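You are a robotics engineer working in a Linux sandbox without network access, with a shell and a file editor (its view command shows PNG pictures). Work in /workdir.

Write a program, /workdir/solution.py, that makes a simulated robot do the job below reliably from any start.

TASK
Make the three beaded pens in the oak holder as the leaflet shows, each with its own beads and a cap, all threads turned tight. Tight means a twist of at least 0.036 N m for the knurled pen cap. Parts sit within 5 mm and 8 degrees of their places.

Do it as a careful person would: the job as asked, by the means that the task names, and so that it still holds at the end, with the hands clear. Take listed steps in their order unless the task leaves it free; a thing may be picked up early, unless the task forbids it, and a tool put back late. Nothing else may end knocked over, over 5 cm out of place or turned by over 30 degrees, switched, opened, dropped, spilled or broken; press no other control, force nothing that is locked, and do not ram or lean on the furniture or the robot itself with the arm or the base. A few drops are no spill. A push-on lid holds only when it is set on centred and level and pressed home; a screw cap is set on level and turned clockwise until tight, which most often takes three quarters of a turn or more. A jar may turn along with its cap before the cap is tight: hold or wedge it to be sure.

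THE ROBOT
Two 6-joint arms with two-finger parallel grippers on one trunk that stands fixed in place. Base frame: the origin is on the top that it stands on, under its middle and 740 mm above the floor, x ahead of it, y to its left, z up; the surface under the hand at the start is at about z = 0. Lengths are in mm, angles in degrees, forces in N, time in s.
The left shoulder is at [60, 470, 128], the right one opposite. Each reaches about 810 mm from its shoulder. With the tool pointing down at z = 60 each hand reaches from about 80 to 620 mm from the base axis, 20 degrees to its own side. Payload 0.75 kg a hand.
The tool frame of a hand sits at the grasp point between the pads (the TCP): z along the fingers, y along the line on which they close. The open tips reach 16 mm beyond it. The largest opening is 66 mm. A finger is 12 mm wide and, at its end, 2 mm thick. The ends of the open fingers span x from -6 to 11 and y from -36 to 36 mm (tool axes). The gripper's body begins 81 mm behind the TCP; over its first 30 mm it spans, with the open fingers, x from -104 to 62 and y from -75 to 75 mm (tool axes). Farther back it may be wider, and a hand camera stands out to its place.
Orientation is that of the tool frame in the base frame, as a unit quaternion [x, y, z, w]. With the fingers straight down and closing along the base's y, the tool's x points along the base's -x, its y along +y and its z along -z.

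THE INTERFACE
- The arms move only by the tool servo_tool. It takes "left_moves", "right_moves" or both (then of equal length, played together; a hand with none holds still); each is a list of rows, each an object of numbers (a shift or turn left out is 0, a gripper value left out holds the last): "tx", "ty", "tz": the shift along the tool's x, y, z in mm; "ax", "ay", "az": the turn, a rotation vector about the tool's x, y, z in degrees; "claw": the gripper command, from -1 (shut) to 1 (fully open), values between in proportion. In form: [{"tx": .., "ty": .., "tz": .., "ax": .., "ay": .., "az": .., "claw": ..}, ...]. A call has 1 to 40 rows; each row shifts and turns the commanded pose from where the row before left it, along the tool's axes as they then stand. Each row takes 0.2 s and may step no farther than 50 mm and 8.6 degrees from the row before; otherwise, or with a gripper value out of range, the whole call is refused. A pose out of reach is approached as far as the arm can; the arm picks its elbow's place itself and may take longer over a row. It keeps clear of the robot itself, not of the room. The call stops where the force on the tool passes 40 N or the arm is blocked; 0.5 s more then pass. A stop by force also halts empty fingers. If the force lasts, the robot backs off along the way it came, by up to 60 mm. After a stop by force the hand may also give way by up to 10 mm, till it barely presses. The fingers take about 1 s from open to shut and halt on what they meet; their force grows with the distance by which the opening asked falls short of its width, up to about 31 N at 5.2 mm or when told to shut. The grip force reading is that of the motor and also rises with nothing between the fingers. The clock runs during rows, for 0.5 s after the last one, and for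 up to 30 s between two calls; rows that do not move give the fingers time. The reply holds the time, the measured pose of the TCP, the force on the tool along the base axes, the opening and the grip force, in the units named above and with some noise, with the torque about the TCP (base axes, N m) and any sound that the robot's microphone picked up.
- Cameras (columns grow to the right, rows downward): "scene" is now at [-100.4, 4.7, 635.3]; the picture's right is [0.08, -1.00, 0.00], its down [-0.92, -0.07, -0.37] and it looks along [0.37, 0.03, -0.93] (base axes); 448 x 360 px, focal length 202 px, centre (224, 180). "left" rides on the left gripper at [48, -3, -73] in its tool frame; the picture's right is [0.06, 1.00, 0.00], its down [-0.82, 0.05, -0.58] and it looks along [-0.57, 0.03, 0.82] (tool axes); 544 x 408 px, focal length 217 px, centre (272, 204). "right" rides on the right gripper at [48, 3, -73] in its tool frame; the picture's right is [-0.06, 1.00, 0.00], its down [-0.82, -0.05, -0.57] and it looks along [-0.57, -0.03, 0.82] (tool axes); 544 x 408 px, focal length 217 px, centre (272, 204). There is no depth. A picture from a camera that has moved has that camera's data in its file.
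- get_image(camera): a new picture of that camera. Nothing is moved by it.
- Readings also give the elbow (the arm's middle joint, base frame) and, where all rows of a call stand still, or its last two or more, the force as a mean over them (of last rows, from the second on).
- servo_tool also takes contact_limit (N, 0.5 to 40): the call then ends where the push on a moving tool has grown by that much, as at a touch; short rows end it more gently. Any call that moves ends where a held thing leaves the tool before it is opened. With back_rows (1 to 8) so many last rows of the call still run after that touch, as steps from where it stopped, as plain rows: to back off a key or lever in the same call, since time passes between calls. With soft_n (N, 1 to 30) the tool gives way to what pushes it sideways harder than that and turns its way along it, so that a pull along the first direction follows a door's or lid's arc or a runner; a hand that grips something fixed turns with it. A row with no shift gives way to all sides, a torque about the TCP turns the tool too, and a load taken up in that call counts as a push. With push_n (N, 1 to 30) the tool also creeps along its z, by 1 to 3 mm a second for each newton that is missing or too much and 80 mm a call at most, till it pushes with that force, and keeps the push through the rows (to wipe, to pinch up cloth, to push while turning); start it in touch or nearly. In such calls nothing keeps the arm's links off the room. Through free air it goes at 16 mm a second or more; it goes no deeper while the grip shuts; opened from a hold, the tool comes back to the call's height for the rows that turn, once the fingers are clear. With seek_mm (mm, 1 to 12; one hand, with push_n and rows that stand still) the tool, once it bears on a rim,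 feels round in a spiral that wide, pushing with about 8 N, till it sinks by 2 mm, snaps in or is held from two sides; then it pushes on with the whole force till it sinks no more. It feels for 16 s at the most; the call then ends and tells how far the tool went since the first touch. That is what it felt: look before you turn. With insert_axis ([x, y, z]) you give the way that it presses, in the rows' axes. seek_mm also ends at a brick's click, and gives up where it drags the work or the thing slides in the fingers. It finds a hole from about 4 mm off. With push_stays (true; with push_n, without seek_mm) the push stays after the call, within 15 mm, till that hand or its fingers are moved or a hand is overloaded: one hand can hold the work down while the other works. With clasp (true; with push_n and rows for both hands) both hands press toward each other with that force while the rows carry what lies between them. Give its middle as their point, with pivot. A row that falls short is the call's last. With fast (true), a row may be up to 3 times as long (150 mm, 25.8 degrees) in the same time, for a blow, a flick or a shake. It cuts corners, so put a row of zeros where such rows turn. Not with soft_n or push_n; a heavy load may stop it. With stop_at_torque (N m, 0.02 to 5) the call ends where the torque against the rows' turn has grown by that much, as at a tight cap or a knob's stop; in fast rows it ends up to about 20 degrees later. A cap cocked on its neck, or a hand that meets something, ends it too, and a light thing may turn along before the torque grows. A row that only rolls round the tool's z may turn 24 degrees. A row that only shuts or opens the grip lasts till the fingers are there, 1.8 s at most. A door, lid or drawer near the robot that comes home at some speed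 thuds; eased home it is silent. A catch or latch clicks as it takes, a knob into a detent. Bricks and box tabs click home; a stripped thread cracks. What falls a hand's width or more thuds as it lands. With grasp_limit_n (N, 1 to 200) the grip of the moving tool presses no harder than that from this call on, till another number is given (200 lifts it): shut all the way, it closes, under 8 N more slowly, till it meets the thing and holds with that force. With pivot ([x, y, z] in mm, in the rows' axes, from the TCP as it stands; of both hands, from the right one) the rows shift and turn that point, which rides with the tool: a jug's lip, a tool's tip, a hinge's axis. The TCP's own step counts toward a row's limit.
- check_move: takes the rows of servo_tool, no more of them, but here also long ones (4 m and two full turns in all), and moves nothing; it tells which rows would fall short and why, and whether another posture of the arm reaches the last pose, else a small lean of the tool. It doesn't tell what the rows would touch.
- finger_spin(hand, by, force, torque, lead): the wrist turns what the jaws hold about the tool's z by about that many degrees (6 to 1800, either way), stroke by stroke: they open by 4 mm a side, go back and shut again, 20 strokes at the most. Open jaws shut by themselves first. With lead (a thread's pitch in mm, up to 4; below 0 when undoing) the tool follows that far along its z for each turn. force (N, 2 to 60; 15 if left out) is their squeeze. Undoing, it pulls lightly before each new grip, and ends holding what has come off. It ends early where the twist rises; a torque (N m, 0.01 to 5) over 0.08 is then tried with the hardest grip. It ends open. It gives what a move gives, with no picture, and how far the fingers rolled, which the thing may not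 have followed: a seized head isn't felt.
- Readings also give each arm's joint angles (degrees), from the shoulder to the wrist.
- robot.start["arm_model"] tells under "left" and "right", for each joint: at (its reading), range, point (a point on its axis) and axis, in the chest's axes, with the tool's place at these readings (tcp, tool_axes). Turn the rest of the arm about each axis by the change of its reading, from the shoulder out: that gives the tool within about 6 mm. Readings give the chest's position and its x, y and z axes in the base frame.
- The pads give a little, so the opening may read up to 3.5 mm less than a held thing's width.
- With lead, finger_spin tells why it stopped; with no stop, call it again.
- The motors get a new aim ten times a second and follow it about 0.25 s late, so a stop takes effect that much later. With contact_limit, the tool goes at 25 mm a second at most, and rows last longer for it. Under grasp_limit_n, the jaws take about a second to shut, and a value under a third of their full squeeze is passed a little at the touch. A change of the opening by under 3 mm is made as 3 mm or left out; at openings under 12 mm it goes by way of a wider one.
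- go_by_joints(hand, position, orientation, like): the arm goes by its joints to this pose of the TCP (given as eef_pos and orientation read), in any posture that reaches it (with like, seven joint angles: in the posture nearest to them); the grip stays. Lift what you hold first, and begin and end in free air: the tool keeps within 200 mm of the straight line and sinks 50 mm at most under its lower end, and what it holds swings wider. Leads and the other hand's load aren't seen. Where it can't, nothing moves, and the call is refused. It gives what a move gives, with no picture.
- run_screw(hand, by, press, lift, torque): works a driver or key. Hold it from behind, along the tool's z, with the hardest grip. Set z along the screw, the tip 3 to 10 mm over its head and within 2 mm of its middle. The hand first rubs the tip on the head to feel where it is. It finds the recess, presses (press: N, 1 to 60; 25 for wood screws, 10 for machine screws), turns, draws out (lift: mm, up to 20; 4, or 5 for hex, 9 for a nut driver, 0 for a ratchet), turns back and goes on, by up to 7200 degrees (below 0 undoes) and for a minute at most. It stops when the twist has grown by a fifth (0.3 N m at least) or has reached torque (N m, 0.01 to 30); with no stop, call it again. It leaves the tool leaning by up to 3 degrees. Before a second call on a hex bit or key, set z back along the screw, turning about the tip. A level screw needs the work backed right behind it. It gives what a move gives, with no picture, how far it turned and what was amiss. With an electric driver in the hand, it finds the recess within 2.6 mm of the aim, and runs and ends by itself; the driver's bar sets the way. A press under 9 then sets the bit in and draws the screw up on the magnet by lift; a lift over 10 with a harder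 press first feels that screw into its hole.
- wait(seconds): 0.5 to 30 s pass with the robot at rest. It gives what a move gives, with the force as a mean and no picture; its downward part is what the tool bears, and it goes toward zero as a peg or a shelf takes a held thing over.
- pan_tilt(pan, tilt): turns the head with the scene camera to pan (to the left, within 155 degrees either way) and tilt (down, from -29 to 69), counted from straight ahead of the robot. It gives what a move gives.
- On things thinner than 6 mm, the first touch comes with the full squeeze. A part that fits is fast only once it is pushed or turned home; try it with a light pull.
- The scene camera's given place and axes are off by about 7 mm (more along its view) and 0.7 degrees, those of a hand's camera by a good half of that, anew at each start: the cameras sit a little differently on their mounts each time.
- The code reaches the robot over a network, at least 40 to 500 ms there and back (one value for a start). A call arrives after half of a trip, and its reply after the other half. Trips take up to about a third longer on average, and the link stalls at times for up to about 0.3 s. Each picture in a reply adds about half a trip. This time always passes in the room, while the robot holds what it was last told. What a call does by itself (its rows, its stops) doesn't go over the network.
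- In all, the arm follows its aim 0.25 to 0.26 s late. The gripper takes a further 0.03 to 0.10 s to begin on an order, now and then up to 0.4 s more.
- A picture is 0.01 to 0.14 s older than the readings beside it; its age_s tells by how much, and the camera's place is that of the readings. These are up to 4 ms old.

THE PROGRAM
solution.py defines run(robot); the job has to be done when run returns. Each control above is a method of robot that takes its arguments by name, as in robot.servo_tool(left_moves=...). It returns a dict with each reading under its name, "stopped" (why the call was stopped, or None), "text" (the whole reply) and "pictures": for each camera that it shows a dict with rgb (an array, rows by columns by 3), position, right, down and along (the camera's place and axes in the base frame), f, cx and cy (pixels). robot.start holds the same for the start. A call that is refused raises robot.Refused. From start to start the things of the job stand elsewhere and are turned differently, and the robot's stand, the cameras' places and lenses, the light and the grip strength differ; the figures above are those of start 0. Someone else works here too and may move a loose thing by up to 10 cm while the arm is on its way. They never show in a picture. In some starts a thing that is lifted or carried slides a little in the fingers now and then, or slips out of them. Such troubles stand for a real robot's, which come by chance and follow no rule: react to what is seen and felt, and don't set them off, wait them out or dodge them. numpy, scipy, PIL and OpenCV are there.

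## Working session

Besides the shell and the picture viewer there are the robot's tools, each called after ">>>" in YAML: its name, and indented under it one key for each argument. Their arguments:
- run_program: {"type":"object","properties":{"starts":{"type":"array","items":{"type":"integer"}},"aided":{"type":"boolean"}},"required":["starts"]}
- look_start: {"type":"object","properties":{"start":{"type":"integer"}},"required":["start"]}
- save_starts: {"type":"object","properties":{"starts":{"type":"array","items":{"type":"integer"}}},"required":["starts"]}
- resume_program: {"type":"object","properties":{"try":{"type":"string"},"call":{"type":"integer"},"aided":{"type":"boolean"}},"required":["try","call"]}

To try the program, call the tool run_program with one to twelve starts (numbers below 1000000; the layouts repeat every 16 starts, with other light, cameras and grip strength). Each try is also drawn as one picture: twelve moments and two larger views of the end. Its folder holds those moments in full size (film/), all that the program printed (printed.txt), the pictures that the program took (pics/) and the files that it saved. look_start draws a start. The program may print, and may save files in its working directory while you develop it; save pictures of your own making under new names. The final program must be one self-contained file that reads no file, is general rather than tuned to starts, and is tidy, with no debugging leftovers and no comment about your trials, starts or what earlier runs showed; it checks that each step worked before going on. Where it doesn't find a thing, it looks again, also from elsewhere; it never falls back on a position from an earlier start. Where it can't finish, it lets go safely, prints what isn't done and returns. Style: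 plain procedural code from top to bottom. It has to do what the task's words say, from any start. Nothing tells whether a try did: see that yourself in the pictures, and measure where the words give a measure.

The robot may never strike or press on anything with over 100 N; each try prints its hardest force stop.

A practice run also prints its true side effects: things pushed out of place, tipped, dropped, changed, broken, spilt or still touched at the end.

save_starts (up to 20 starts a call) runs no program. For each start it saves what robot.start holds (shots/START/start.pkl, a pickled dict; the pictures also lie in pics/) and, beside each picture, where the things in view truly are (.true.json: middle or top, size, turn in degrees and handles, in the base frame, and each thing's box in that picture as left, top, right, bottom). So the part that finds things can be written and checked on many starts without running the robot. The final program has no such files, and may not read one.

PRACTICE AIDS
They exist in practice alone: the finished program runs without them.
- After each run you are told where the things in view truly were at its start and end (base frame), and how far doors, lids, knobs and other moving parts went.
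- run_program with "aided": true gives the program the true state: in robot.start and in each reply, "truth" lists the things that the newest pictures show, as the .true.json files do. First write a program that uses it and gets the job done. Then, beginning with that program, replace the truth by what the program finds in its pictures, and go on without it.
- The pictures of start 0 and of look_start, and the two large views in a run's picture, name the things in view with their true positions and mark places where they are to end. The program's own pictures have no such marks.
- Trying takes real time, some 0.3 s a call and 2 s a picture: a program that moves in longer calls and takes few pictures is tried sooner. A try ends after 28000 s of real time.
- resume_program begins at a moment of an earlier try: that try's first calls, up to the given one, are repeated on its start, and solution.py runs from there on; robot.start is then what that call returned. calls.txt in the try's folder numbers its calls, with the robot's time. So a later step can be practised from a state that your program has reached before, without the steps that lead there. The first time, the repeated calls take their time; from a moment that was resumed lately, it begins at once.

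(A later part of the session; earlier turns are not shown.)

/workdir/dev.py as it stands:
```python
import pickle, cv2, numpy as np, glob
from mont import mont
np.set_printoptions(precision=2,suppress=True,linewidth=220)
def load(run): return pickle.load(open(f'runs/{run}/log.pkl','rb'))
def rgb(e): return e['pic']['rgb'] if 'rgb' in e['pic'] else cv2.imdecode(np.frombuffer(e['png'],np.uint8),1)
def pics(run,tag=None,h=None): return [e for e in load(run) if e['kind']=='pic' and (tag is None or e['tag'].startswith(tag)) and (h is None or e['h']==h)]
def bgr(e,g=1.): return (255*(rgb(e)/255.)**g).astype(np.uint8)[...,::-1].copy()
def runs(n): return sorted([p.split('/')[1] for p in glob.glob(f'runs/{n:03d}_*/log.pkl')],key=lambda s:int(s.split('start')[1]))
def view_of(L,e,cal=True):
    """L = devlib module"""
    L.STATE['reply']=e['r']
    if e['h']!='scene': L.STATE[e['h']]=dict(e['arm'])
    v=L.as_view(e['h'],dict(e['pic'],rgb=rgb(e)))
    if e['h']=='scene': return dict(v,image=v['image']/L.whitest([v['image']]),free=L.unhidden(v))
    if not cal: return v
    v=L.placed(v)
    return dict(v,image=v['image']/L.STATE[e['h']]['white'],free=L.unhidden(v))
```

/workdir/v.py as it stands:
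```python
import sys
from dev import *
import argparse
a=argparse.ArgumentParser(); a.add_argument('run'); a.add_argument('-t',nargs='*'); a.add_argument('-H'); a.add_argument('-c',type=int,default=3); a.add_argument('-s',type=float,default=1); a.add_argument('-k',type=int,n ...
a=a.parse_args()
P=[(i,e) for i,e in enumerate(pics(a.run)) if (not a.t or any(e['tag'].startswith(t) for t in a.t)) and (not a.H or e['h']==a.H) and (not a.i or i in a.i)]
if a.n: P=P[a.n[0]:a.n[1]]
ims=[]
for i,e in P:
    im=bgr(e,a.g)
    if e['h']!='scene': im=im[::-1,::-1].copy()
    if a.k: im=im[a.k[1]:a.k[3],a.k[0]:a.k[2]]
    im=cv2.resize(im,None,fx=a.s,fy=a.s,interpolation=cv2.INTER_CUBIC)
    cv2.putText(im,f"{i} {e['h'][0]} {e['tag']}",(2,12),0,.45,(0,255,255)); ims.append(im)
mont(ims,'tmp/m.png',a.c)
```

View /workdir/tmp/m.png

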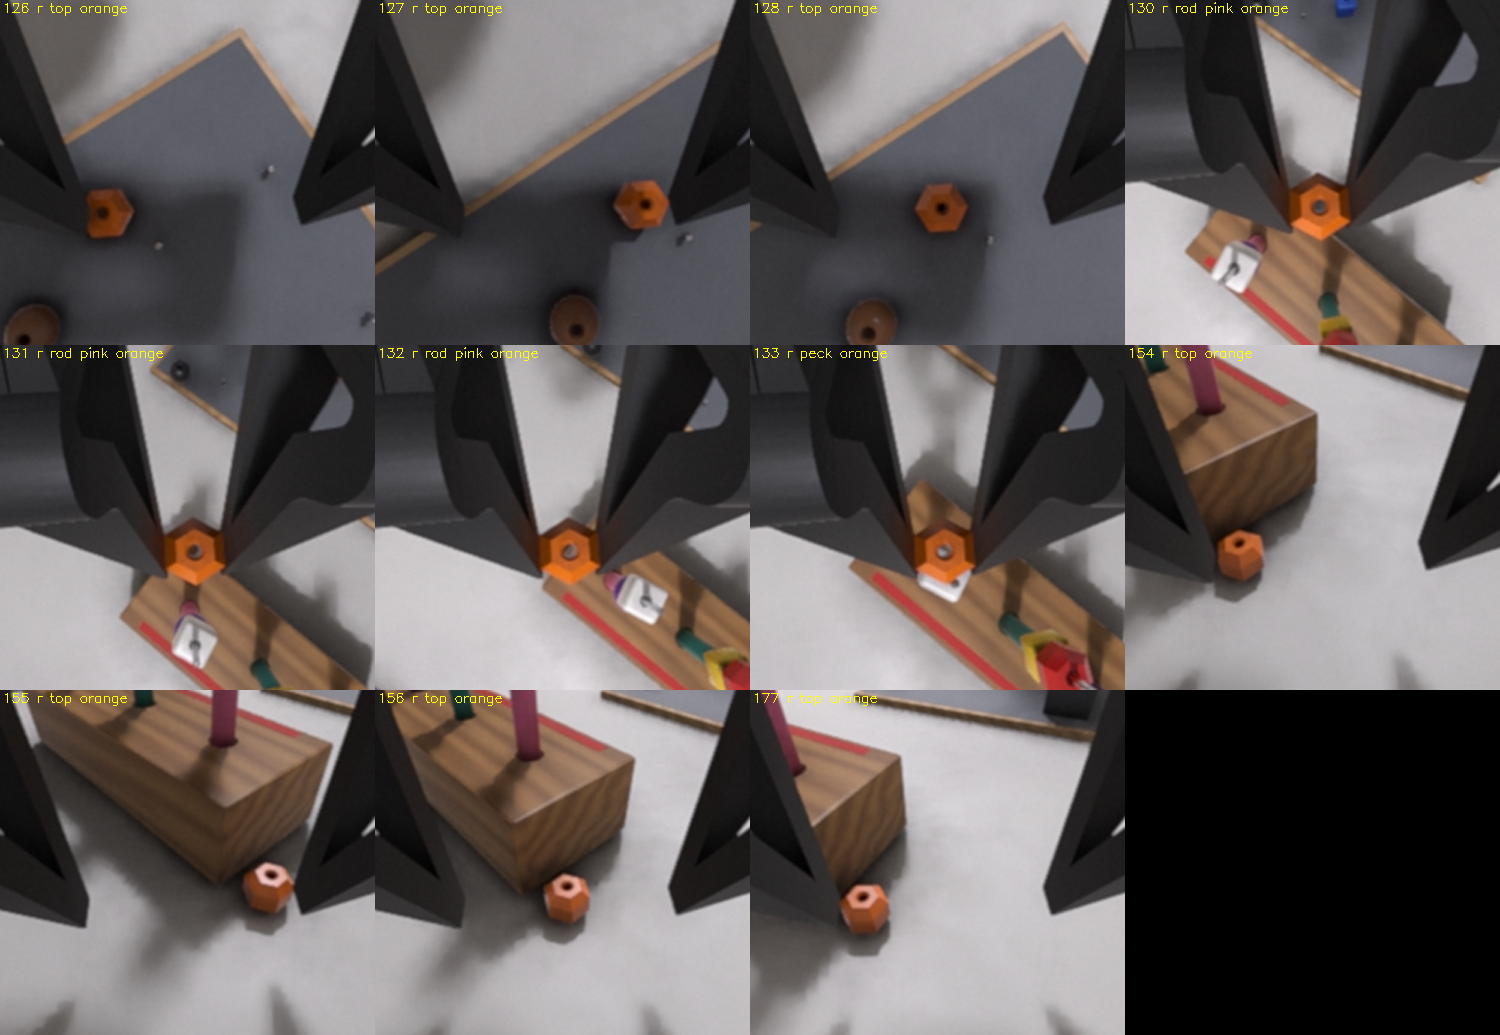

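```bash
cd /workdir; grep -v -E "peaks|found |rod terms" runs/035_start30/out.txt | awk '$1>280 && $1<500' | cut -c1-200 | grep -v "dip" | head -60; python v.py 035_start30 -t "rod pink purple" "peck purple" -c 4 -k 170 130 390 330 -s 1.7 -n 0 12
```

```text
 285.8 arrive 2 [-1.14 -0.37 -1.36]
 287.2 grip pen 9.9 height -1.66
 291.8 find holder [-0.31 -0.41 -0.03] 79.0
 299.4 arrive 2 [-0.82  0.28  0.88]
 300.9 insert [-0.6  -0.33  1.25]
 301.9 insert [-0.25 -0.48  0.82]
 312.6 PEN IN purple [  1.6   0.7 141.5] 2.18
 330.0 examine purple [ 472.95 -291.     17.  ] clear 0.89 colour 0.99 [0. 0. 1.] 0.64 [0. 0. 1.] ('err', array([3.42, 1.7 , 1.  ]), 0)
 330.0    on right board 1.0
 331.9 hover [0.  0.3 0. ] 1.04 1.0 grip [  0. 354.  29.]
 334.0 arrive 1 [ 0.53 -0.88  1.26]
 335.5 grip round 17.2 height 0.97
 355.0 rod [  0.2   1.9 142.6] 1.21
 355.0    in hand -0.3 2.06
 374.6 arrive 10 [ 0.39 -0.06 -0.08]
 377.2 peck purple yaw 99.94 lean 28.7 centre 154.29
 377.2      truth [('pink pen blank', [218.0, 95.0, 74.0], -81.0, 2)] ('err', array([-0.85, -0.46,  3.29]), 27)
 384.0 rod [ -0.9   1.  142.3] 1.24
 384.0    in hand -0.4 2.08
 392.1 arrive 4 [0.24 0.06 2.07]
 394.6 peck purple yaw 99.69 lean 28.7 centre 154.54
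 394.6      truth [('pink pen blank', [218.0, 95.0, 74.0], -81.0, 1)] ('err', array([-0.25, -0.5 ,  2.54]), 28)
 402.0 rod [ -1.1   0.9 139.2] 1.26
 402.0    in hand -0.2 2.04
 414.1 arrive 6 [-0.3   0.22 -1.71]
 416.6 peck purple yaw 99.83 lean 28.7 centre 149.56
 416.6      truth [('pink pen blank', [219.0, 95.0, 74.0], -82.0, 2)] ('err', array([-0.15, -0.5 ,  3.56]), 29)
 423.0 rod [  0.5   2.6 142.3] 1.19
 423.0    in hand 0.0 2.04
 442.5 arrive 10 [-0.23  0.35  0.24]
 445.1 peck purple yaw 99.85 lean 28.7 centre 153.6
 445.1      truth [('pink pen blank', [217.0, 94.0, 74.0], -82.0, 2)] ('err', array([-0.06, -0.01,  3.6 ]), 29)
 452.0 rod [ -2.9  -0.2 143. ] 1.29
 452.0    in hand 0.1 2.06
 464.4 arrive 6 [ 0.53  0.13 -0.23]
 466.9 peck purple yaw 99.92 lean 28.7 centre 155.68
 466.9      truth [('pink pen blank', [218.0, 94.0, 74.0], -82.0, 1)] ('err', array([-1.09,  0.2 ,  3.68]), 30)
 474.1 rod [ -2.5   1.2 142.6] 1.28
 474.1    in hand -0.3 2.04
 485.9 arrive 6 [-0.05  0.54  1.  ]
 488.4 peck purple yaw 99.78 lean 28.7 centre 155.45
 488.4      truth [('pink pen blank', [218.0, 94.0, 74.0], -83.0, 1)] ('err', array([-0.92, -0.89,  4.45]), 30)
 489.7 TROUBLE in put_on the purple part does not go onto the rod
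```

View /workdir/tmp/m.png

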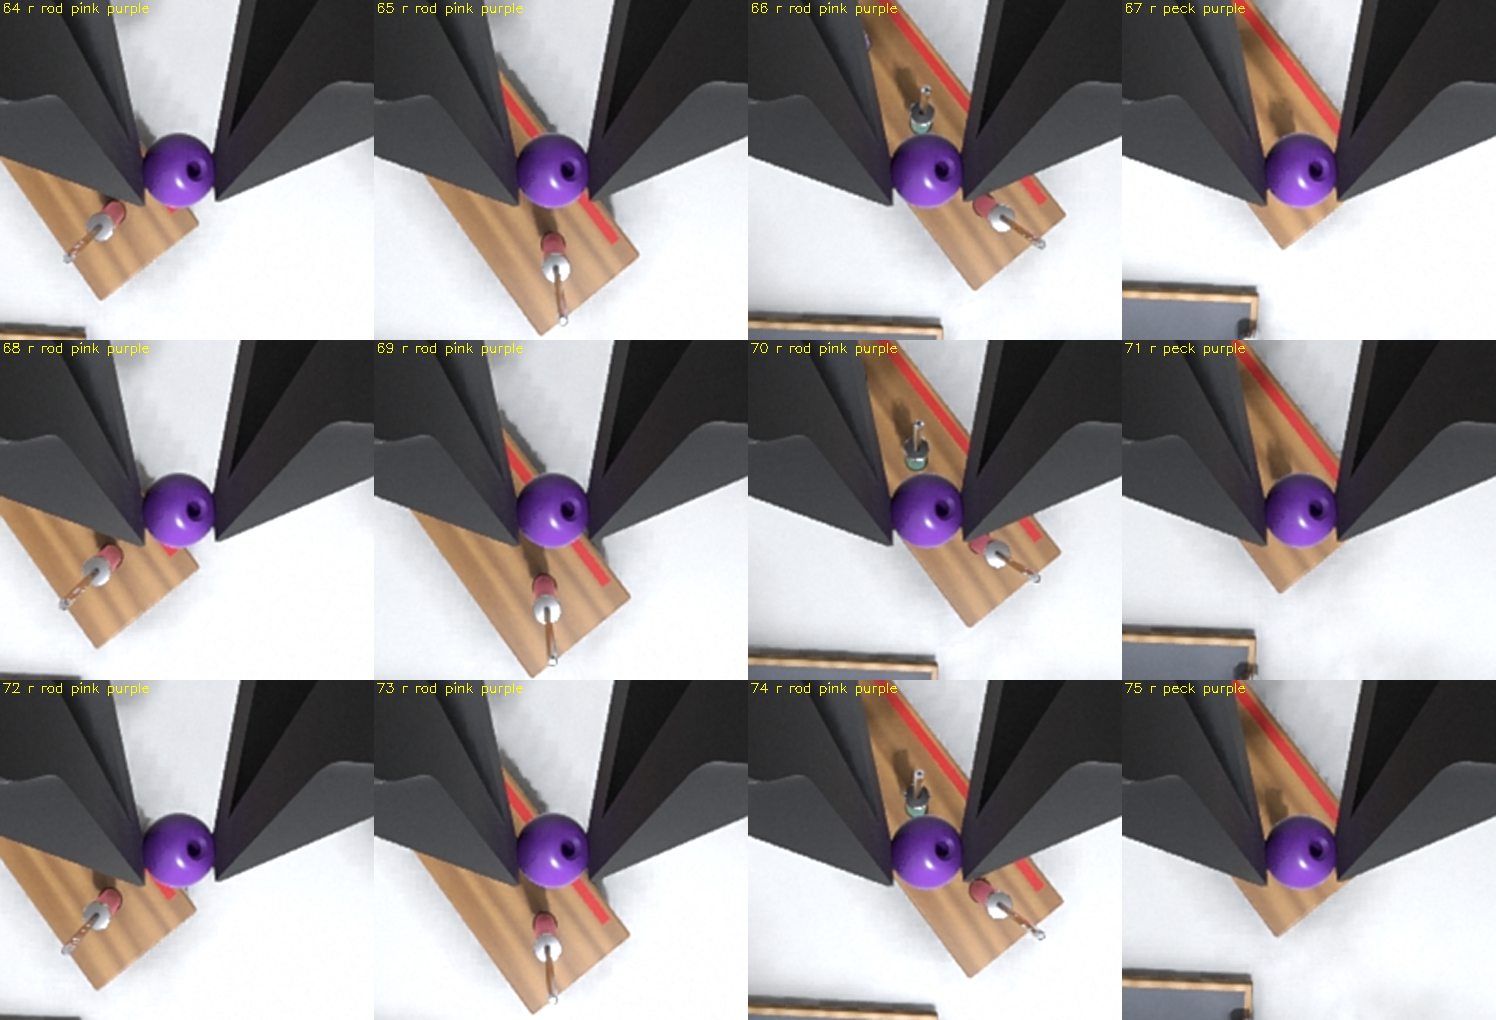

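```bash
cd /workdir; for s in 18 19 20 21 22 24 25 26 27 29 30 31; do echo -n "== $s: "; grep -A1 -E " peck " runs/035_start$s/out.txt | grep -v "^--" | paste - - | python3 -c "
import sys,re
for l in sys.stdin:
    k=l.split()[2]; c=float(l.split()[8]); m=re.search(r', (\d+)\)\s*$',l)
    print(f'{k[:3]}:{c:.0f}/{m.group(1) if m else None}',end=' ')
print()"; done; grep -v -E "peaks|found |rod terms|dip|arrive|in hand| rod " runs/035_start30/out.txt | awk '$1>489 && $1<1200' | cut -c1-200 | grep -v -E "board (left|right)|truth|^ *[0-9.]+ (pen |   )"| head -60
```

```text
== 18: pur:138/3 yel:140/2 gre:140/2 whi:141/2 red:137/3 pin:139/5 ora:141/3 
== 19: pur:139/1 yel:140/2 gre:138/1 whi:141/2 red:139/178 pin:138/3 ora:136/3 bla:141/9 blu:137/2 cap:147/0 cap:151/89 cap:151/89 cap:151/89 cap:151/89 cap:151/89 cap:151/89 cap:149/2 cap:148/1 
== 20: pur:139/3 yel:134/3 gre:141/3 whi:139/2 red:139/3 pin:139/1 ora:135/2 bla:151/179 bla:140/178 blu:136/3 cap:148/1 cap:150/1 cap:148/1 
== 21: pur:140/2 yel:138/178 gre:135/2 whi:139/2 
== 22: pur:138/3 yel:140/3 gre:141/178 whi:137/2 red:136/178 pin:136/3 ora:140/178 bla:138/2 blu:137/2 cap:148/1 cap:148/0 cap:146/1 
== 24: pur:136/176 yel:137/2 gre:141/2 whi:138/2 
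== 25: pur:141/5 yel:140/2 gre:138/2 whi:141/2 red:151/1 red:137/3 pin:141/6 ora:140/176 bla:139/6 blu:137/178 cap:149/1 cap:149/1 cap:147/1 
== 26: pur:140/6 yel:137/2 gre:137/2 whi:137/2 red:133/3 pin:137/3 ora:141/1 bla:140/2 blu:134/2 cap:147/1 cap:147/1 cap:148/1 
== 27: pur:136/5 yel:138/2 gre:138/1 whi:138/1 red:142/2 pin:139/178 ora:151/1 ora:138/3 bla:139/3 blu:141/2 cap:149/2 cap:148/1 cap:147/1 
== 29: pur:139/178 yel:138/179 gre:136/1 whi:141/178 red:141/2 pin:140/179 ora:139/1 bla:144/21 blu:138/2 cap:147/2 cap:148/1 cap:148/1 
== 30: pur:154/27 pur:155/28 pur:150/29 pur:154/29 pur:156/30 pur:155/30 pur:152/28 pur:152/28 pur:152/28 pur:152/28 pur:152/28 pur:152/29 pur:137/178 yel:139/2 gre:139/2 whi:137/2 red:135/2 pin:137/7 ora:137/2 bla:137/5 blu:138/2 cap:150/3 cap:148/2 cap:150/1 cap:150/1 
== 31: pur:135/1 yel:139/2 gre:139/2 whi:137/2 red:138/1 pin:140/1 ora:136/2 bla:136/178 blu:137/2 cap:147/1 cap:147/1 cap:149/1 
 489.7 TROUBLE in put_on the purple part does not go onto the rod
 529.1 THREADED purple 0.45 0.0 [ 1.6 -5.2 98. ] -
 608.0 find holder [ 0.04  0.13 -0.02] 78.0
 634.4 examine purple [ 471.2  -289.75   16.8 ] clear 0.93 colour 1.0 [0.49 0.51 0.71] 0.64 [0. 0. 1.] ('err', array([ 3.66,  1.93, -0.2 ]), 40)
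 641.0 hover [-0.1 -0.2  0. ] 1.02 1.0 grip [   7.57 -133.85  -10.  ]
 648.3 grip round 16.9 height -1.15
 669.1 examine purple [ 311.2 -317.1   17.4] clear 0.89 colour 1.0 [0. 0. 1.] 0.65 [0. 0. 1.] ('err', array([3.91, 0.06, 1.4 ]), 0)
 671.1 hover [0.2 0.2 0. ] 0.96 1.0 grip [  0.  320.4  29. ]
 674.9 grip round 16.9 height -0.24
 713.1 peck purple yaw 99.91 lean 29.15 centre 151.74
 739.8 peck purple yaw 99.66 lean 29.15 centre 152.0
 764.2 peck purple yaw 99.49 lean 29.15 centre 152.12
 785.6 peck purple yaw 99.61 lean 29.15 centre 152.02
 812.4 peck purple yaw 99.9 lean 29.15 centre 151.96
 831.2 peck purple yaw 99.6 lean 29.15 centre 152.2
 832.6 TROUBLE in put_on the purple part does not go onto the rod
 867.0 THREADED purple 0.43 0.0 [ 1.7 -5.6 98. ] -
 945.5 find holder [0.23 0.07 0.07] 78.0
 967.5 examine purple [ 313.45 -317.65   17.  ] clear 0.88 colour 1.0 [ 0.09 -0.57  0.82] 0.62 [0. 0. 1.] ('err', array([ 4.16, -0.47,  0.  ]), 40)
 971.2 hover [0.  0.1 0. ] 0.86 1.0 grip [ 0.   98.87 29.  ]
 978.5 grip round 16.9 height -0.37
 995.6 examine purple [ 276.1 -330.4    8.8] clear 0.26 colour 0.0 [-0.8  -0.34  0.5 ] 0.0 [0. 0. 1.] ('err', array([-19.42,  67.66,   0.8 ]), 180)
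 999.5 TROUBLE in examine the left hand has no way to [306.   5.  57.]
1000.5 TROUBLE in examine the left hand has no way to [374. 575.  12.]
1001.5 TROUBLE in examine the left hand has no way to [350. 554.  12.]
1001.5 TROUBLE in put_on no purple part was found
1009.3 THREADED purple 0.5 0.0 [ 1.  5. 98.] ('err', array([-72.73, 494.15,  90.  ]), 180)
1082.7 find holder [-0.21  0.1  -0.02] 78.0
1105.1 examine purple [ 300.3  -398.25    7.4 ] clear 0.95 colour 1.0 [-0.03  0.08  1.  ] 0.59 [0. 0. 1.] ('err', array([ 4.78, -0.19, -0.6 ]), 180)
1106.9 hover [-0.4  0.1  0. ] 1.0 1.0 grip [  0.  211.8  29. ]
1114.3 grip round 16.9 height 0.71
1154.0 peck purple yaw 99.51 lean 29.12 centre 137.13
1162.7 THREADED purple 0.99 0.94 [-1.  -0.1 98. ] ('err', array([-0.57, -0.57,  0.  ]), 180)
1172.1 examine yellow [ 221.15 -130.2    16.  ] clear 1.02 colour 1.0 [-0.08  0.02  1.  ] 0.73 [0. 0. 1.] ('err', array([ 2.08, -0.88, -0.  ]), 0)
1176.0 hover [-0.1 -0.3  0. ] 1.13 1.0 grip [  0.  173.4  29. ]
1181.4 grip cube 15.3 height 0.33
```

```bash
cd /workdir; grep -v -E "peaks|found |rod terms|dip|in hand| rod " runs/035_start24/out.txt | awk '$1>585 && $1<1400' | cut -c1-200 | grep -v -E "board (left|right)|^ *[0-9.]+ (pen |   )|find holder|THREADED"| head -60; python v.py 035_start24 -t "top red" "side red" "hover red" -c 5 -k 170 110 390 310 -s 1.4 -n 0 15
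```

```text
 594.2 examine red [ 169.   -178.25    8.4 ] clear 1.0 colour 1.0 [-0.07  0.49  0.87] -0.0 [ 1.   -0.02  0.  ] ('err', array([-0.75,  0.18, -0.6 ]), 90)
 604.3 lying [ 169.   -178.15    8.4 ] 1.05 [-1.    0.02  0.  ] 0.63 ('err', array([-0.75,  0.28, -0.6 ]), 90)
 612.7 hover [-0.1 -0.1  0. ] 1.07 1.0 grip [  3.57 178.8   38.  ]
 614.8 arrive 1 [0.35 0.13 0.12]
 616.2 grip faceted 18.6 height 0.12
 618.9 TROUBLE in put_on the right hand does not hold a faceted part
 720.8 examine red [348.25  76.6   50.  ] clear 0.42 colour 0.44 [ 0.86 -0.04  0.5 ] 0.03 [-0.13  0.99  0.  ] ('err', array([178.49, 256.03,  41.  ]), 90)
 729.4 examine red [300.85  71.3   60.6 ] clear 0.41 colour 0.43 [ 0.4  -0.77  0.5 ] 0.05 [-0.18  0.98  0.  ] ('err', array([131.09, 250.73,  51.6 ]), 90)
 743.0 examine red [ 168.8 -179.5    9.2] clear 1.05 colour 1.0 [0.01 0.34 0.94] 0.0 [ 1.   -0.03  0.  ] ('err', array([-0.96, -0.07,  0.2 ]), 90)
 754.2 lying [ 168.8 -179.5    8.6] 1.08 [-1.    0.03  0.  ] 0.68 ('err', array([-0.96, -0.07, -0.4 ]), 90)
 762.6 hover [ 0.2 -0.1  0. ] 1.06 1.0 grip [  3.57 178.2   38.  ]
 764.7 arrive 1 [ 0.17 -0.04  1.02]
 766.1 grip faceted 18.6 height 0.02
 768.8 TROUBLE in put_on the right hand does not hold a faceted part
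 876.5 examine red [ 165.45 -190.55    9.2 ] clear 0.33 colour 0.0 [ 0.16 -0.8   0.57] 0.01 [0.96 0.29 0.  ] ('err', array([-29.88,  52.66,   0.2 ]), 90)
 876.5 TROUBLE in put_on no red part was found
 983.9 examine red [ 194.95 -243.3     9.4 ] clear 1.06 colour 1.0 [-0.4   0.72  0.57] -0.01 [ 1.   -0.02  0.  ] ('err', array([-0.38, -0.09,  0.4 ]), 90)
 995.0 lying [ 195.05 -243.3     8.8 ] 1.09 [-1.   -0.07  0.  ] 0.64 ('err', array([-0.28, -0.09, -0.2 ]), 90)
1000.8 hover [0.3 0.6 0. ] 1.03 1.0 grip [ 3.57  3.8  38.  ]
1004.7 arrive 2 [0.45 0.65 0.41]
1006.1 grip faceted 18.6 height 0.51
1008.9 TROUBLE in put_on the right hand does not hold a faceted part
1123.7 examine red [ 195.55 -243.95    9.4 ] clear 0.97 colour 1.0 [0.65 0.5  0.57] 0.01 [1.   0.03 0.  ] ('err', array([-0.79,  0.25,  0.4 ]), 90)
1133.4 lying [ 195.55 -243.95    8.8 ] 1.04 [-0.99 -0.12  0.  ] 0.6 ('err', array([-0.79,  0.25, -0.2 ]), 90)
1139.1 hover [0.  0.3 0. ] 1.04 1.0 grip [ 3.57  6.8  38.  ]
1143.1 arrive 2 [-0.1   0.34  0.42]
1144.5 grip faceted 19.8 height 0.42
1147.2 TROUBLE in put_on the right hand does not hold a faceted part
1260.0 examine red [ 193.6  -243.95    8.6 ] clear 1.1 colour 1.0 [-0.16  0.47  0.87] -0.01 [0.95 0.32 0.  ] ('err', array([-0.74,  0.27, -0.4 ]), 90)
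1270.9 lying [ 193.7  -243.85    9.  ] 1.08 [-0.95 -0.32  0.  ] 0.73 ('err', array([-0.64,  0.37,  0.  ]), 90)
1270.9 no way: the part cannot be taken as it lies
1278.8 hover [ 0.9 -1.5  0. ] 0.88 1.0 grip [  0.  -71.2  10. ]
1280.9 arrive 1 [0.34 0.59 0.99]
1282.4 grip faceted 15.6 height 0.69
1288.2 arrive 1 [0.09 1.67 1.02]
1295.7 examine red [ 370.2 -246.9   18. ] clear 1.04 colour 1.0 [-0.65  0.57  0.5 ] -0.01 [0.98 0.18 0.  ] ('err', array([-0.17, -0.26,  1.  ]), 90)
1306.9 lying [ 370.2 -247.    17.4] 1.05 [-0.98 -0.18  0.  ] 0.74 ('err', array([-0.17, -0.36,  0.4 ]), 90)
1315.3 hover [0.3 0.3 0. ] 1.05 1.0 grip [ 3.57 10.6  38.  ]
1319.2 arrive 2 [-0.15 -0.28  0.75]
1320.6 grip faceted 18.6 height 1.35
1323.4 TROUBLE in put_on the right hand does not hold a faceted part
1332.7 STOPPED six tries have failed red bead onto the teal pen
1343.9 real 870.22 cpu 96.88 pics 256 moves 414
```

View /workdir/tmp/m.png

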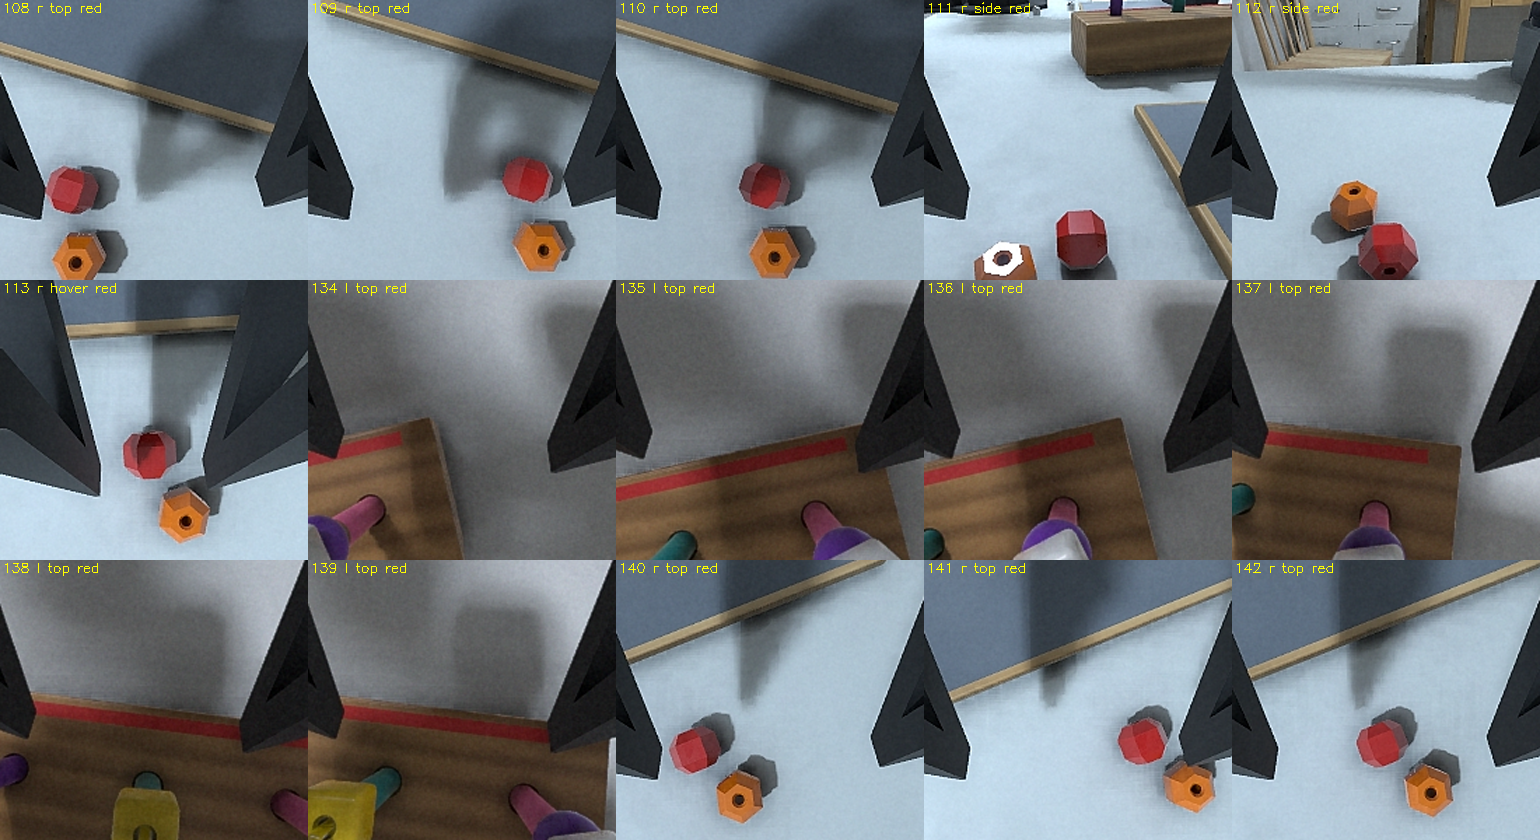

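```bash
cd /workdir; grep -v -E "peaks|found |rod terms|dip|in hand| rod \[|stroke " runs/035_start19/out.txt | awk '$1>880 && $1<2560' | cut -c1-190 | grep -v -E "board (left|right)|^ *[0-9.]+ (pen |     |   \()|find holder|arrive [1-5] "| head -90
```

```text
 892.0 arrive 8 [-0.4  -0.44  0.59]
 895.4 peck cap yaw -119.53 lean 29.48 centre 147.45
 909.9 pull test 0.0 1.0 from [ -33.03 -176.44  168.15] 169.07 [('pink pen blank', [380.0, 35.0, 92.0], 47.0, 0)]
 918.9 THREADED cap 0.82 0.96 [  0.3   0.8 146. ] ('err', array([ 0.17, -0.87, -2.  ]), 0)
 921.9 plan left lean 0.0 yaw 140.0 11 right [  40.57   37.98   87.43   88.3    53.65 -117.24]
 945.8 cap [ -0.7   1.1 146. ] 0.98 0.98 ('err', array([-0.13,  0.07, -2.  ]), 0)
 985.4 TROUBLE in close_pen the left hand does not get to its place
 996.8 THREADED cap 0.71 0.98 [  1.5   2.1 146. ] ('err', array([ 1.07,  0.07, -2.  ]), 1)
1084.8 plan left lean 0.0 yaw 120.0 11 right [  46.5    30.84  101.23  115.89   34.79 -132.29]
1111.4 cap [  0.    2.4 146. ] 0.93 0.99 ('err', array([ 0.09, -0.03, -2.  ]), 1)
1345.4 THREADED cap 0.84 1.0 [ -0.4   1.3 146. ] ('err', array([ 0.69, -0.13,  0.  ]), 0)
1362.0 examine cap [119.25 338.55   7.  ] clear 0.69 colour 0.98 [-0.57 -0.3   0.77] 0.22 [0. 0. 1.] ('err', array([-4.61, -4.17,  0.  ]), 90)
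1362.0    on table -1.0
1364.2 hover [ 0.6 -0.6  0. ] 0.73 0.98 grip [ 0. 91. 29.]
1369.2 grip cap 15.1 height 1.24
1405.1 arrive 11 [-0.2  -0.18  0.83]
1407.4 peck cap yaw -99.35 lean 28.79 centre 151.2
1422.6 pull test 0.88 0.02 from [ -31.85 -176.68  168.96] 169.06 [('teal pen blank', [320.0, 47.0, 74.0], 44.0, 0)]
1446.8 arrive 10 [-0.05  0.6  -0.96]
1449.1 peck cap yaw -99.66 lean 28.79 centre 150.54
1464.4 pull test 0.78 0.0 from [ -32.92 -175.3   167.45] 169.06 [('teal pen blank', [320.0, 45.0, 74.0], 44.0, 1)]
1490.2 arrive 11 [-0.69 -0.32 -0.2 ]
1492.5 peck cap yaw -99.72 lean 28.79 centre 151.32
1507.8 pull test 0.78 0.0 from [ -30.81 -175.9   165.76] 169.06 [('teal pen blank', [320.0, 45.0, 74.0], 43.0, 1)]
1526.0 peck cap yaw -99.34 lean 28.79 centre 151.48
1541.2 pull test 0.88 0.0 from [ -31.81 -175.4   167.04] 169.06 [('teal pen blank', [320.0, 45.0, 74.0], 43.0, 1)]
1559.0 peck cap yaw -99.61 lean 28.79 centre 151.29
1574.4 pull test 0.79 0.0 from [ -32.02 -176.33  167.73] 169.06 [('teal pen blank', [320.0, 45.0, 74.0], 43.0, 1)]
1591.9 peck cap yaw -99.34 lean 28.79 centre 151.46
1607.2 pull test 0.79 0.0 from [ -29.89 -176.07  167.73] 169.06 [('teal pen blank', [320.0, 45.0, 74.0], 43.0, 1)]
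1608.0 TROUBLE in close_pen the cap part does not go onto the rod
1632.0 THREADED cap 0.54 0.66 [ -2.5  -1.8 146. ] ('err', array([-61.32,   8.16,   0.  ]), 0)
1727.2 examine cap [120.55 334.6    5.6 ] clear 0.73 colour 1.0 [-0.74 -0.35  0.57] 0.27 [0.99 0.11 0.  ] ('err', array([-3.31, -4.12, -1.4 ]), 90)
1727.2    on table -2.4
1727.2 no way: the left hand has no way to [121. 334.   8.]
1733.1    text: left hand out of reach, approached as far as the arm can: row 11 (row 11: the arm would meet the robot's body; short by 1.0 mm and 5.0 degrees)
1733.9 TROUBLE in close_pen the left arm was stopped: out of reach
1745.2 THREADED cap 0.48 0.63 [ -4.5  -3.  146. ] ('err', array([-64.43,   6.55,   0.  ]), 0)
1836.9 examine cap [198.2 326.8  19.2] clear 0.6 colour 1.0 [ 0.13 -0.63  0.77] 0.06 [0. 0. 1.] ('err', array([-3.66, -1.95,  3.2 ]), 0)
1836.9    on left board 3.2
1839.2 hover [ 1.1 -2.7  0. ] 1.0 1.0 grip [  0.  173.4  29. ]
1842.5 grip cap 12.8 height 0.48
1866.6 arrive 8 [ 0.01  0.44 -0.37]
1870.0 peck cap yaw -99.68 lean 28.8 centre 148.72
1885.4 pull test 0.22 0.99 from [ -31.49 -174.86  166.82] 169.78 [('teal pen blank', [321.0, 45.0, 92.0], 43.0, 2)]
1894.0 THREADED cap 0.86 0.95 [ -0.2  -0.4 146. ] ('err', array([ 0.16, -1.13, -2.  ]), 0)
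1896.6 plan left lean 0.0 yaw 120.0 11 right [  54.06   27.12  108.33  130.55   31.88 -143.36]
1924.0 cap [ -0.6   1.3 146. ] 0.98 0.96 ('err', array([-0.35, -0.13, -2.  ]), 1)
2099.6 arrive 6 [ 1.1  -0.6   1.23]
2165.4 THREADED cap 0.94 0.99 [ -0.3  -0.8 146. ] ('err', array([-0.05, -0.23,  0.  ]), 0)
2181.4 examine cap [381.85 210.65  55.8 ] clear 0.34 colour 0.44 [0.62 0.61 0.5 ] 0.04 [0.51 0.86 0.  ] ('err', array([ 58.86, 160.84, -90.2 ]), 0)
2190.3 examine cap [333.05 389.    56.4 ] clear 0.39 colour 1.0 [-0.72 -0.47  0.5 ] 0.01 [0.99 0.13 0.  ] ('err', array([ 10.06, 339.19, -89.6 ]), 0)
2197.0 examine cap [362.7  224.45  49.8 ] clear 0.4 colour 0.55 [-0.23  0.11  0.97] 0.03 [-0.13  0.99  0.  ] ('err', array([ 39.71, 174.64, -96.2 ]), 0)
2198.2 TROUBLE in examine the left hand has no way to [350. 508.  12.]
2212.4 drift right [-2.87  0.65  0.53 -0.38  0.3  -0.09]
2214.2 examine cap [523.5  -6.2  16.6] clear 0.53 colour 0.95 [0.37 0.78 0.5 ] 0.1 [0.24 0.97 0.  ] -
2233.8 examine cap [397.55 -14.75   8.8 ] clear 0.44 colour 1.0 [ 0.82 -0.27  0.5 ] 0.01 [-1.    0.01  0.  ] -
2247.4 examine cap [119.9  333.65   7.  ] clear 0.69 colour 0.99 [-0.67 -0.22  0.71] 0.21 [0. 0. 1.] ('err', array([-3.96, -5.07,  0.  ]), 90)
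2247.4    on table -1.0
2250.4 hover [0.5 0.5 0. ] 0.76 1.0 grip [  0.  435.2  29. ]
2257.2 grip cap 15.4 height -0.89
2259.7 TROUBLE in close_pen the left hand does not hold a cap part
2268.2 THREADED cap 0.58 0.3 [ -2.8  -3.2 146. ] ('err', array([-61.54,   8.3 ,   0.  ]), 0)
2363.2 examine cap [332.1  386.45  54.2 ] clear 0.36 colour 1.0 [-0.4   0.72  0.57] 0.02 [-0.23 -0.97  0.  ] -
2371.7 examine cap [382.65 213.35  51.6 ] clear 0.31 colour 0.46 [-0.08  0.02  1.  ] 0.07 [-0.99 -0.14  0.  ] -
2380.8 examine cap [355.35 390.    57.4 ] clear 0.41 colour 1.0 [ 0.74 -0.2   0.64] 0.08 [ 0.07 -1.    0.  ] -
2382.1 TROUBLE in examine the left hand has no way to [351. 508.  12.]
2388.3 examine cap [342.8 226.3  60.4] clear 0.23 colour 0.61 [0.09 0.86 0.5 ] 0.04 [0.71 0.71 0.  ] -
2400.6 examine cap [391.55 -12.6   14.4 ] clear 0.43 colour 1.0 [ 0.69 -0.53  0.5 ] -0.01 [ 0.97 -0.23  0.  ] -
2406.8 TROUBLE in examine the left hand has no way to [384.  10.  57.]
2415.1 examine cap [116.7  335.15   4.8 ] clear 0.66 colour 1.0 [ 0.17 -0.05  0.98] 0.13 [0. 0. 1.] ('err', array([-4.16, -4.57, -2.2 ]), 90)
2415.1    on table -3.2
2415.1 no way: the part cannot be taken as it lies
2419.4 hover [1.7 0.3 0. ] 0.66 1.0 grip [ 2.73 99.3  29.  ]
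2424.4 grip cap 16.5 height -0.53
2437.9 examine cap [279.6 241.2  19.6] clear 0.77 colour 0.98 [0.52 0.57 0.64] 0.09 [ 0.43 -0.9   0.  ] ('err', array([-1.3 , -0.59,  4.6 ]), 90)
2437.9    on left board 3.6
2444.2 hover [ 1.  -0.1  0. ] 0.79 0.99 grip [  5.67 115.2   29.  ]
2452.8 grip cap 13.0 height -0.53
2473.1 examine cap [278.7 236.4  15.8] clear 0.99 colour 0.93 [-0.03  0.08  1.  ] 0.14 [0. 0. 1.] ('err', array([-2.2 , -2.39, -0.2 ]), 0)
2473.1    on left board -0.2
2480.8 hover [0.9 0.1 0. ] 0.84 0.98 grip [  0. 424.  29.]
2489.4 grip cap 13.0 height -0.62
2519.8 arrive 11 [ 0.2   0.03 -1.21]
2523.2 peck cap yaw -20.71 lean 29.03 centre 147.72
2538.9 pull test 0.0 0.93 from [  -2.89 -177.92  168.62] 169.8 [('purple pen blank', [261.0, 57.0, 92.0], -158.0, 1)]
2547.8 THREADED cap 0.92 1.0 [  1.6  -1.9 146. ] ('err', array([ 1.56, -1.4 , -2.  ]), 1)
```

```bash
cd /workdir; python v.py 035_start19 -t "top cap" "hover cap" -c 6 -k 180 130 380 290 -s 1.3 -n 4 22; awk '$1>940 && $1<990' runs/035_start19/out.txt | cut -c1-200; echo; grep -v -E "peaks|found |rod terms|dip|in hand| rod \[" runs/035_start20/out.txt | awk '$1>1380 && $1<1900' | cut -c1-190 | grep -v -E "board (left|right)|^ *[0-9.]+ (pen |     |   \()"| head -70
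```

```text
 945.8 cap [ -0.7   1.1 146. ] 0.98 0.98 ('err', array([-0.13,  0.07, -2.  ]), 0)
 956.7 arrive 3 [ 0.85  0.26 -1.39]
 962.6 stroke 100 spot [ 2.38 -0.53  9.71] [ 1.17 -0.26 10.01] 13.0 9.6 [] 0.12
 975.7 arrive 4 [-1.42 -1.27  5.09]
 985.4 TROUBLE in close_pen the left hand does not get to its place

1382.0 find holder [ 0.07 -0.01  0.08] 74.0
1382.0 plan right lean -22.0 yaw -80.0 11 left [  39.78   33.59   96.27  102.89   38.17 -127.95]
1405.3 arrive 4 [ 0.22  0.33 -0.52]
1416.0 cap [  1.5  -2.7 146. ] 0.96 1.0 ('err', array([ 0.01, -0.19, -2.  ]), 2)
1433.0 arrive 4 [1.39 0.04 4.44]
1444.2 TROUBLE in close_pen the right hand does not get to its place
1459.5 THREADED cap 0.63 0.97 [  3.4  -1.3 146. ] ('err', array([ 0.95, -0.8 , -2.  ]), 1)
1539.0 find holder [ 0.18 -0.1  -0.2 ] 73.0
1552.3 find holder [-0.17 -0.19  0.01] 75.0
1552.3 plan right lean -22.0 yaw -80.0 11 left [  39.83   33.62   96.21  102.89   38.12 -127.91]
1569.5 arrive 1 [-0.31  0.5  -0.42]
1580.1 cap [  0.4   0.2 146. ] 0.98 1.0 ('err', array([ 0.89, -0.74, -3.  ]), 0)
1589.1 drift right [ 0.03  1.84 -4.69  0.45  1.89  0.74]
1598.5 arrive 4 [ 1.5  -0.47  7.61]
1609.6 TROUBLE in close_pen the right hand does not get to its place
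1624.8 THREADED cap 0.65 0.98 [  1.2  -0.2 146. ] ('err', array([ 1.69, -1.14, -2.  ]), 0)
1714.4 find holder [-0.25  0.03 -0.07] 72.0
1726.6 find holder [ 0.15 -0.11 -0.06] 73.0
1726.6 plan right lean -22.0 yaw -80.0 11 left [  39.87   33.62   96.2   102.92   38.09 -127.92]
1750.0 arrive 4 [0.64 0.41 0.18]
1760.6 cap [  1.1   0.1 146. ] 0.93 1.0 ('err', array([ 0.42, -0.05, -3.  ]), 0)
1769.4 drift right [ 0.29  2.11 -3.81  0.06  1.94  0.88]
1776.7 arrive 3 [-0.1  -1.14  0.26]
1783.4 stroke 100 spot [ 0.58  0.01 12.41] [ 1.79  1.37 11.79] 13.0 9.9 [] 0.15
1796.2 arrive 3 [-0.49  1.16  1.46]
1802.7 stroke 200 spot [ 3.07  0.01 11.7 ] [ 3.59  1.44 10.91] 13.0 9.9 [] 0.15
1819.5 arrive 5 [-0.2   1.26  4.25]
1830.8 TROUBLE in close_pen the right hand does not get to its place
1846.1 THREADED cap 0.66 0.98 [  2.3   0.3 146. ] ('err', array([ 1.63, -0.85, -2.  ]), 0)
```

View /workdir/tmp/m.png

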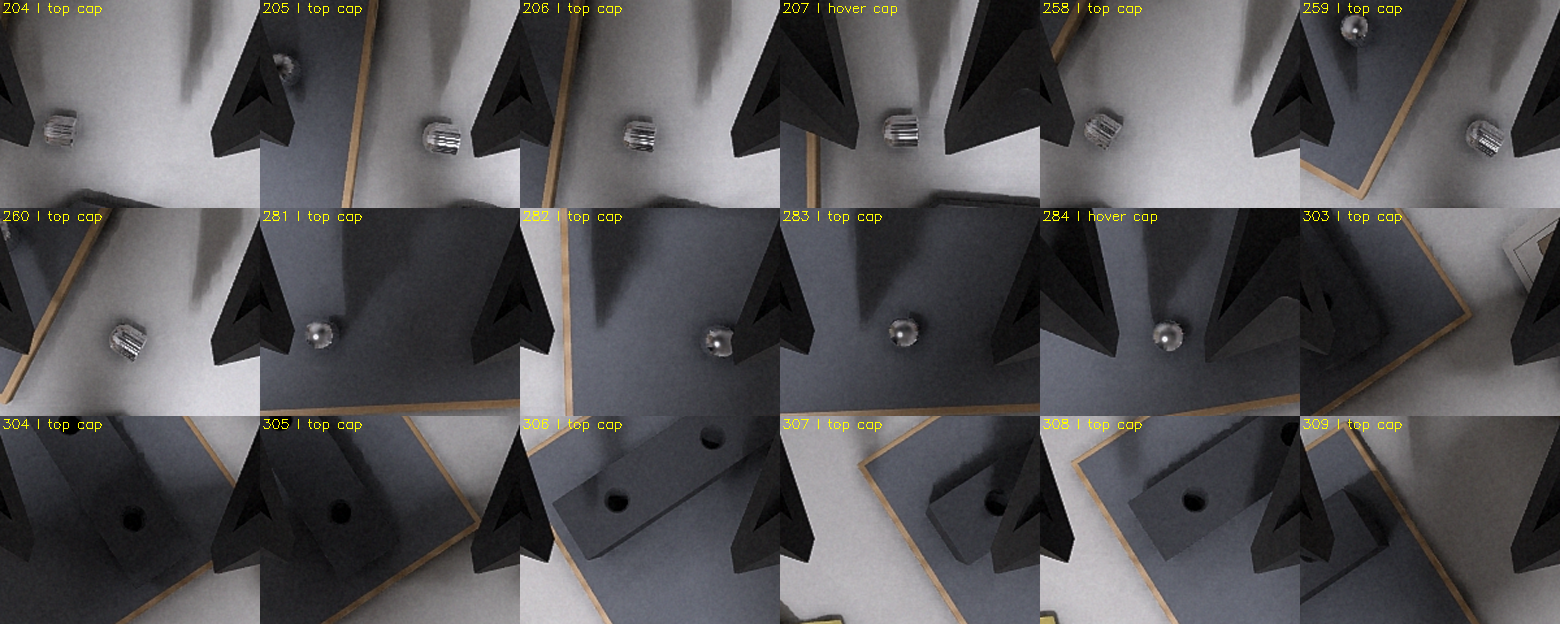

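```bash
cd /workdir; cat t26.py t14.py; python t26.py 035_start20 1415 1446 | cut -c1-220; python t26.py 035_start20 1579 1612 | cut -c1-220
```

```text
import sys
from dev import *
import devlib as L
run,t0,t1=sys.argv[1],float(sys.argv[2]),float(sys.argv[3])
for e in load(run):
    if e['kind']=='move' and t0<=e['r']['time_s']<=t1:
        h=e['h']; r=e['r']
        q=L.inverse(h,np.array(r[h+'_eef_pos']),L.Rotation.from_quat(r[h+'_orientation']).as_matrix())
        print(r['time_s'],h[0],'q',q[:3],q[5].round(),'lead',e['aim']-q,'z',r[h+'_eef_pos'][2],'F',np.array(r[h+'_ft_force']),r[h+'_opening'], 'STOP' if r['stopped'] else '')
import sys
from dev import *
import devlib as L
run,t0,t1=sys.argv[1],float(sys.argv[2]),float(sys.argv[3])
for e in load(run):
    if e['kind']=='move' and t0<=e['r']['time_s']<=t1:
        h=e['h']; r=e['r']
        q=L.inverse(h,np.array(r[h+'_eef_pos']),L.Rotation.from_quat(r[h+'_orientation']).as_matrix())
        print(r['time_s'],h[0],'aim',e['aim'],'q',q,'pos',np.array(r[h+'_eef_pos']),'aimpos',L.forward(h,e['aim'])[0],'F',np.array(r[h+'_ft_force']),r[h+'_opening'], 'STOP' if r['stopped'] else '')
1416.0 r q [38.71 39.63 44.39] 129.0 lead [-0.44 -0.27 -1.42  0.16  0.34  0.15] z 175.8 F [-13.9 -10.9  -4.3] 32.2 
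1424.7 r q [43.56 54.11 15.08] -50.0 lead [ 0.34 -0.07 -4.1   0.3   1.53  0.09] z 174.8 F [ 5.4  3.1 -1.8] 32.2 
1426.8 r q [43.82 48.15 31.27] -53.0 lead [-0.39 -2.53 -0.03  0.27 -0.36 -0.47] z 151.8 F [16.4 16.6  3.9] 32.2 
1428.8 r q [43.85 46.99 31.74] -53.0 lead [-0.51 -2.4   0.    0.25 -0.57 -0.49] z 161.2 F [14.1 13.5  1.3] 32.2 
1430.9 r q [43.69 46.86 31.41] -53.0 lead [-0.41 -2.2   0.35  0.17 -0.6  -0.41] z 164.5 F [14.2 14.5  4.5] 32.2 
1433.0 r q [43.6  47.07 31.11] -53.0 lead [-0.31 -2.32  0.76  0.12 -0.65 -0.31] z 164.1 F [12.4 13.   4.5] 32.2 
1434.7 r q [43.65 47.3  30.12] -53.0 lead [-0.08 -1.16  0.05  0.3  -0.4  -0.05] z 167.1 F [-14.7 -14.1  -5.4] 32.2 
1436.1 r q [43.58 46.06 28.44] -53.0 lead [ 0.03 -3.12  0.73  0.19 -0.93  0.03] z 188.7 F [ 1.8  1.2 -5.3] 32.2 
1441.0 r q [  6.59 -15.94  99.25] 8.0 lead [-0.43 -0.95 -0.32 -0.14  0.34  0.14] z 268.2 F [7.4 2.  3.7] 32.2 
1442.7 l q [39.72 33.7  95.96] -127.0 lead [ 0.02 -0.98 -0.89 -0.07  0.16  0.22] z 72.6 F [-4.9  3.1  0.3] 31.9 
1444.2 l q [ 35.49  26.96 104.27] -129.0 lead [-0.12 -2.02  0.17  0.    0.26 -0.26] z 90.9 F [ 7.5 -7.2 -3.9] 31.9 
1580.1 r q [38.54 38.87 45.96] 129.0 lead [-0.28  0.48 -2.94 -0.26  0.91  0.55] z 174.9 F [-13.2 -11.4  -4. ] 31.9 
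1589.1 r q [43.96 52.82 16.87] -50.0 lead [ 0.26  1.43 -6.11  0.33  2.33  0.48] z 178.4 F [-4.3 -5.4 -0.8] 31.9 
1592.3 r q [44.21 49.02 30.09] -52.0 lead [-0.51 -2.74  0.03  0.19 -0.96 -0.83] z 148.8 F [ 3.1  4.7 -2.2] 31.9 
1594.4 r q [43.87 46.95 31.43] -53.0 lead [-0.39 -2.09 -0.55  0.24 -0.16 -0.16] z 163.6 F [13.7 13.7  3.5] 31.9 
1596.4 r q [43.87 46.76 31.47] -53.0 lead [-0.32 -1.57 -0.88  0.18  0.11 -0.14] z 165.4 F [14.8 14.4  4.7] 31.9 
1598.5 r q [43.84 47.1  30.48] -53.0 lead [-0.25 -1.63 -0.09  0.14 -0.3  -0.12] z 167.2 F [9.5 9.8 4.2] 31.9 
1600.2 r q [43.82 47.15 30.6 ] -53.0 lead [-0.   -0.81 -1.29  0.07  0.25  0.3 ] z 165.9 F [-4.4 -4.1 -1.4] 31.9 
1601.6 r q [43.81 48.47 23.94] -51.0 lead [-0.02 -1.36 -0.84  0.13  0.02  0.27] z 187.4 F [ 1.3  1.4 -3.3] 31.9 
1606.5 r q [  6.8  -15.82  98.79] 9.0 lead [-0.63 -0.89 -0.07 -0.25 -0.13 -0.05] z 270.1 F [7.6 1.4 3.7] 31.9 
1608.2 l q [39.73 33.5  96.16] -127.0 lead [ 0.07 -1.1  -0.47  0.27 -0.17  0.02] z 73.2 F [ 2.8 -1.6 -1.3] 31.9 
1609.6 l q [ 35.72  26.85 104.85] -130.0 lead [-0.3  -1.94 -0.13 -0.26  0.56  0.3 ] z 88.3 F [ 8.1 -6.3 -4.7] 31.9 
```

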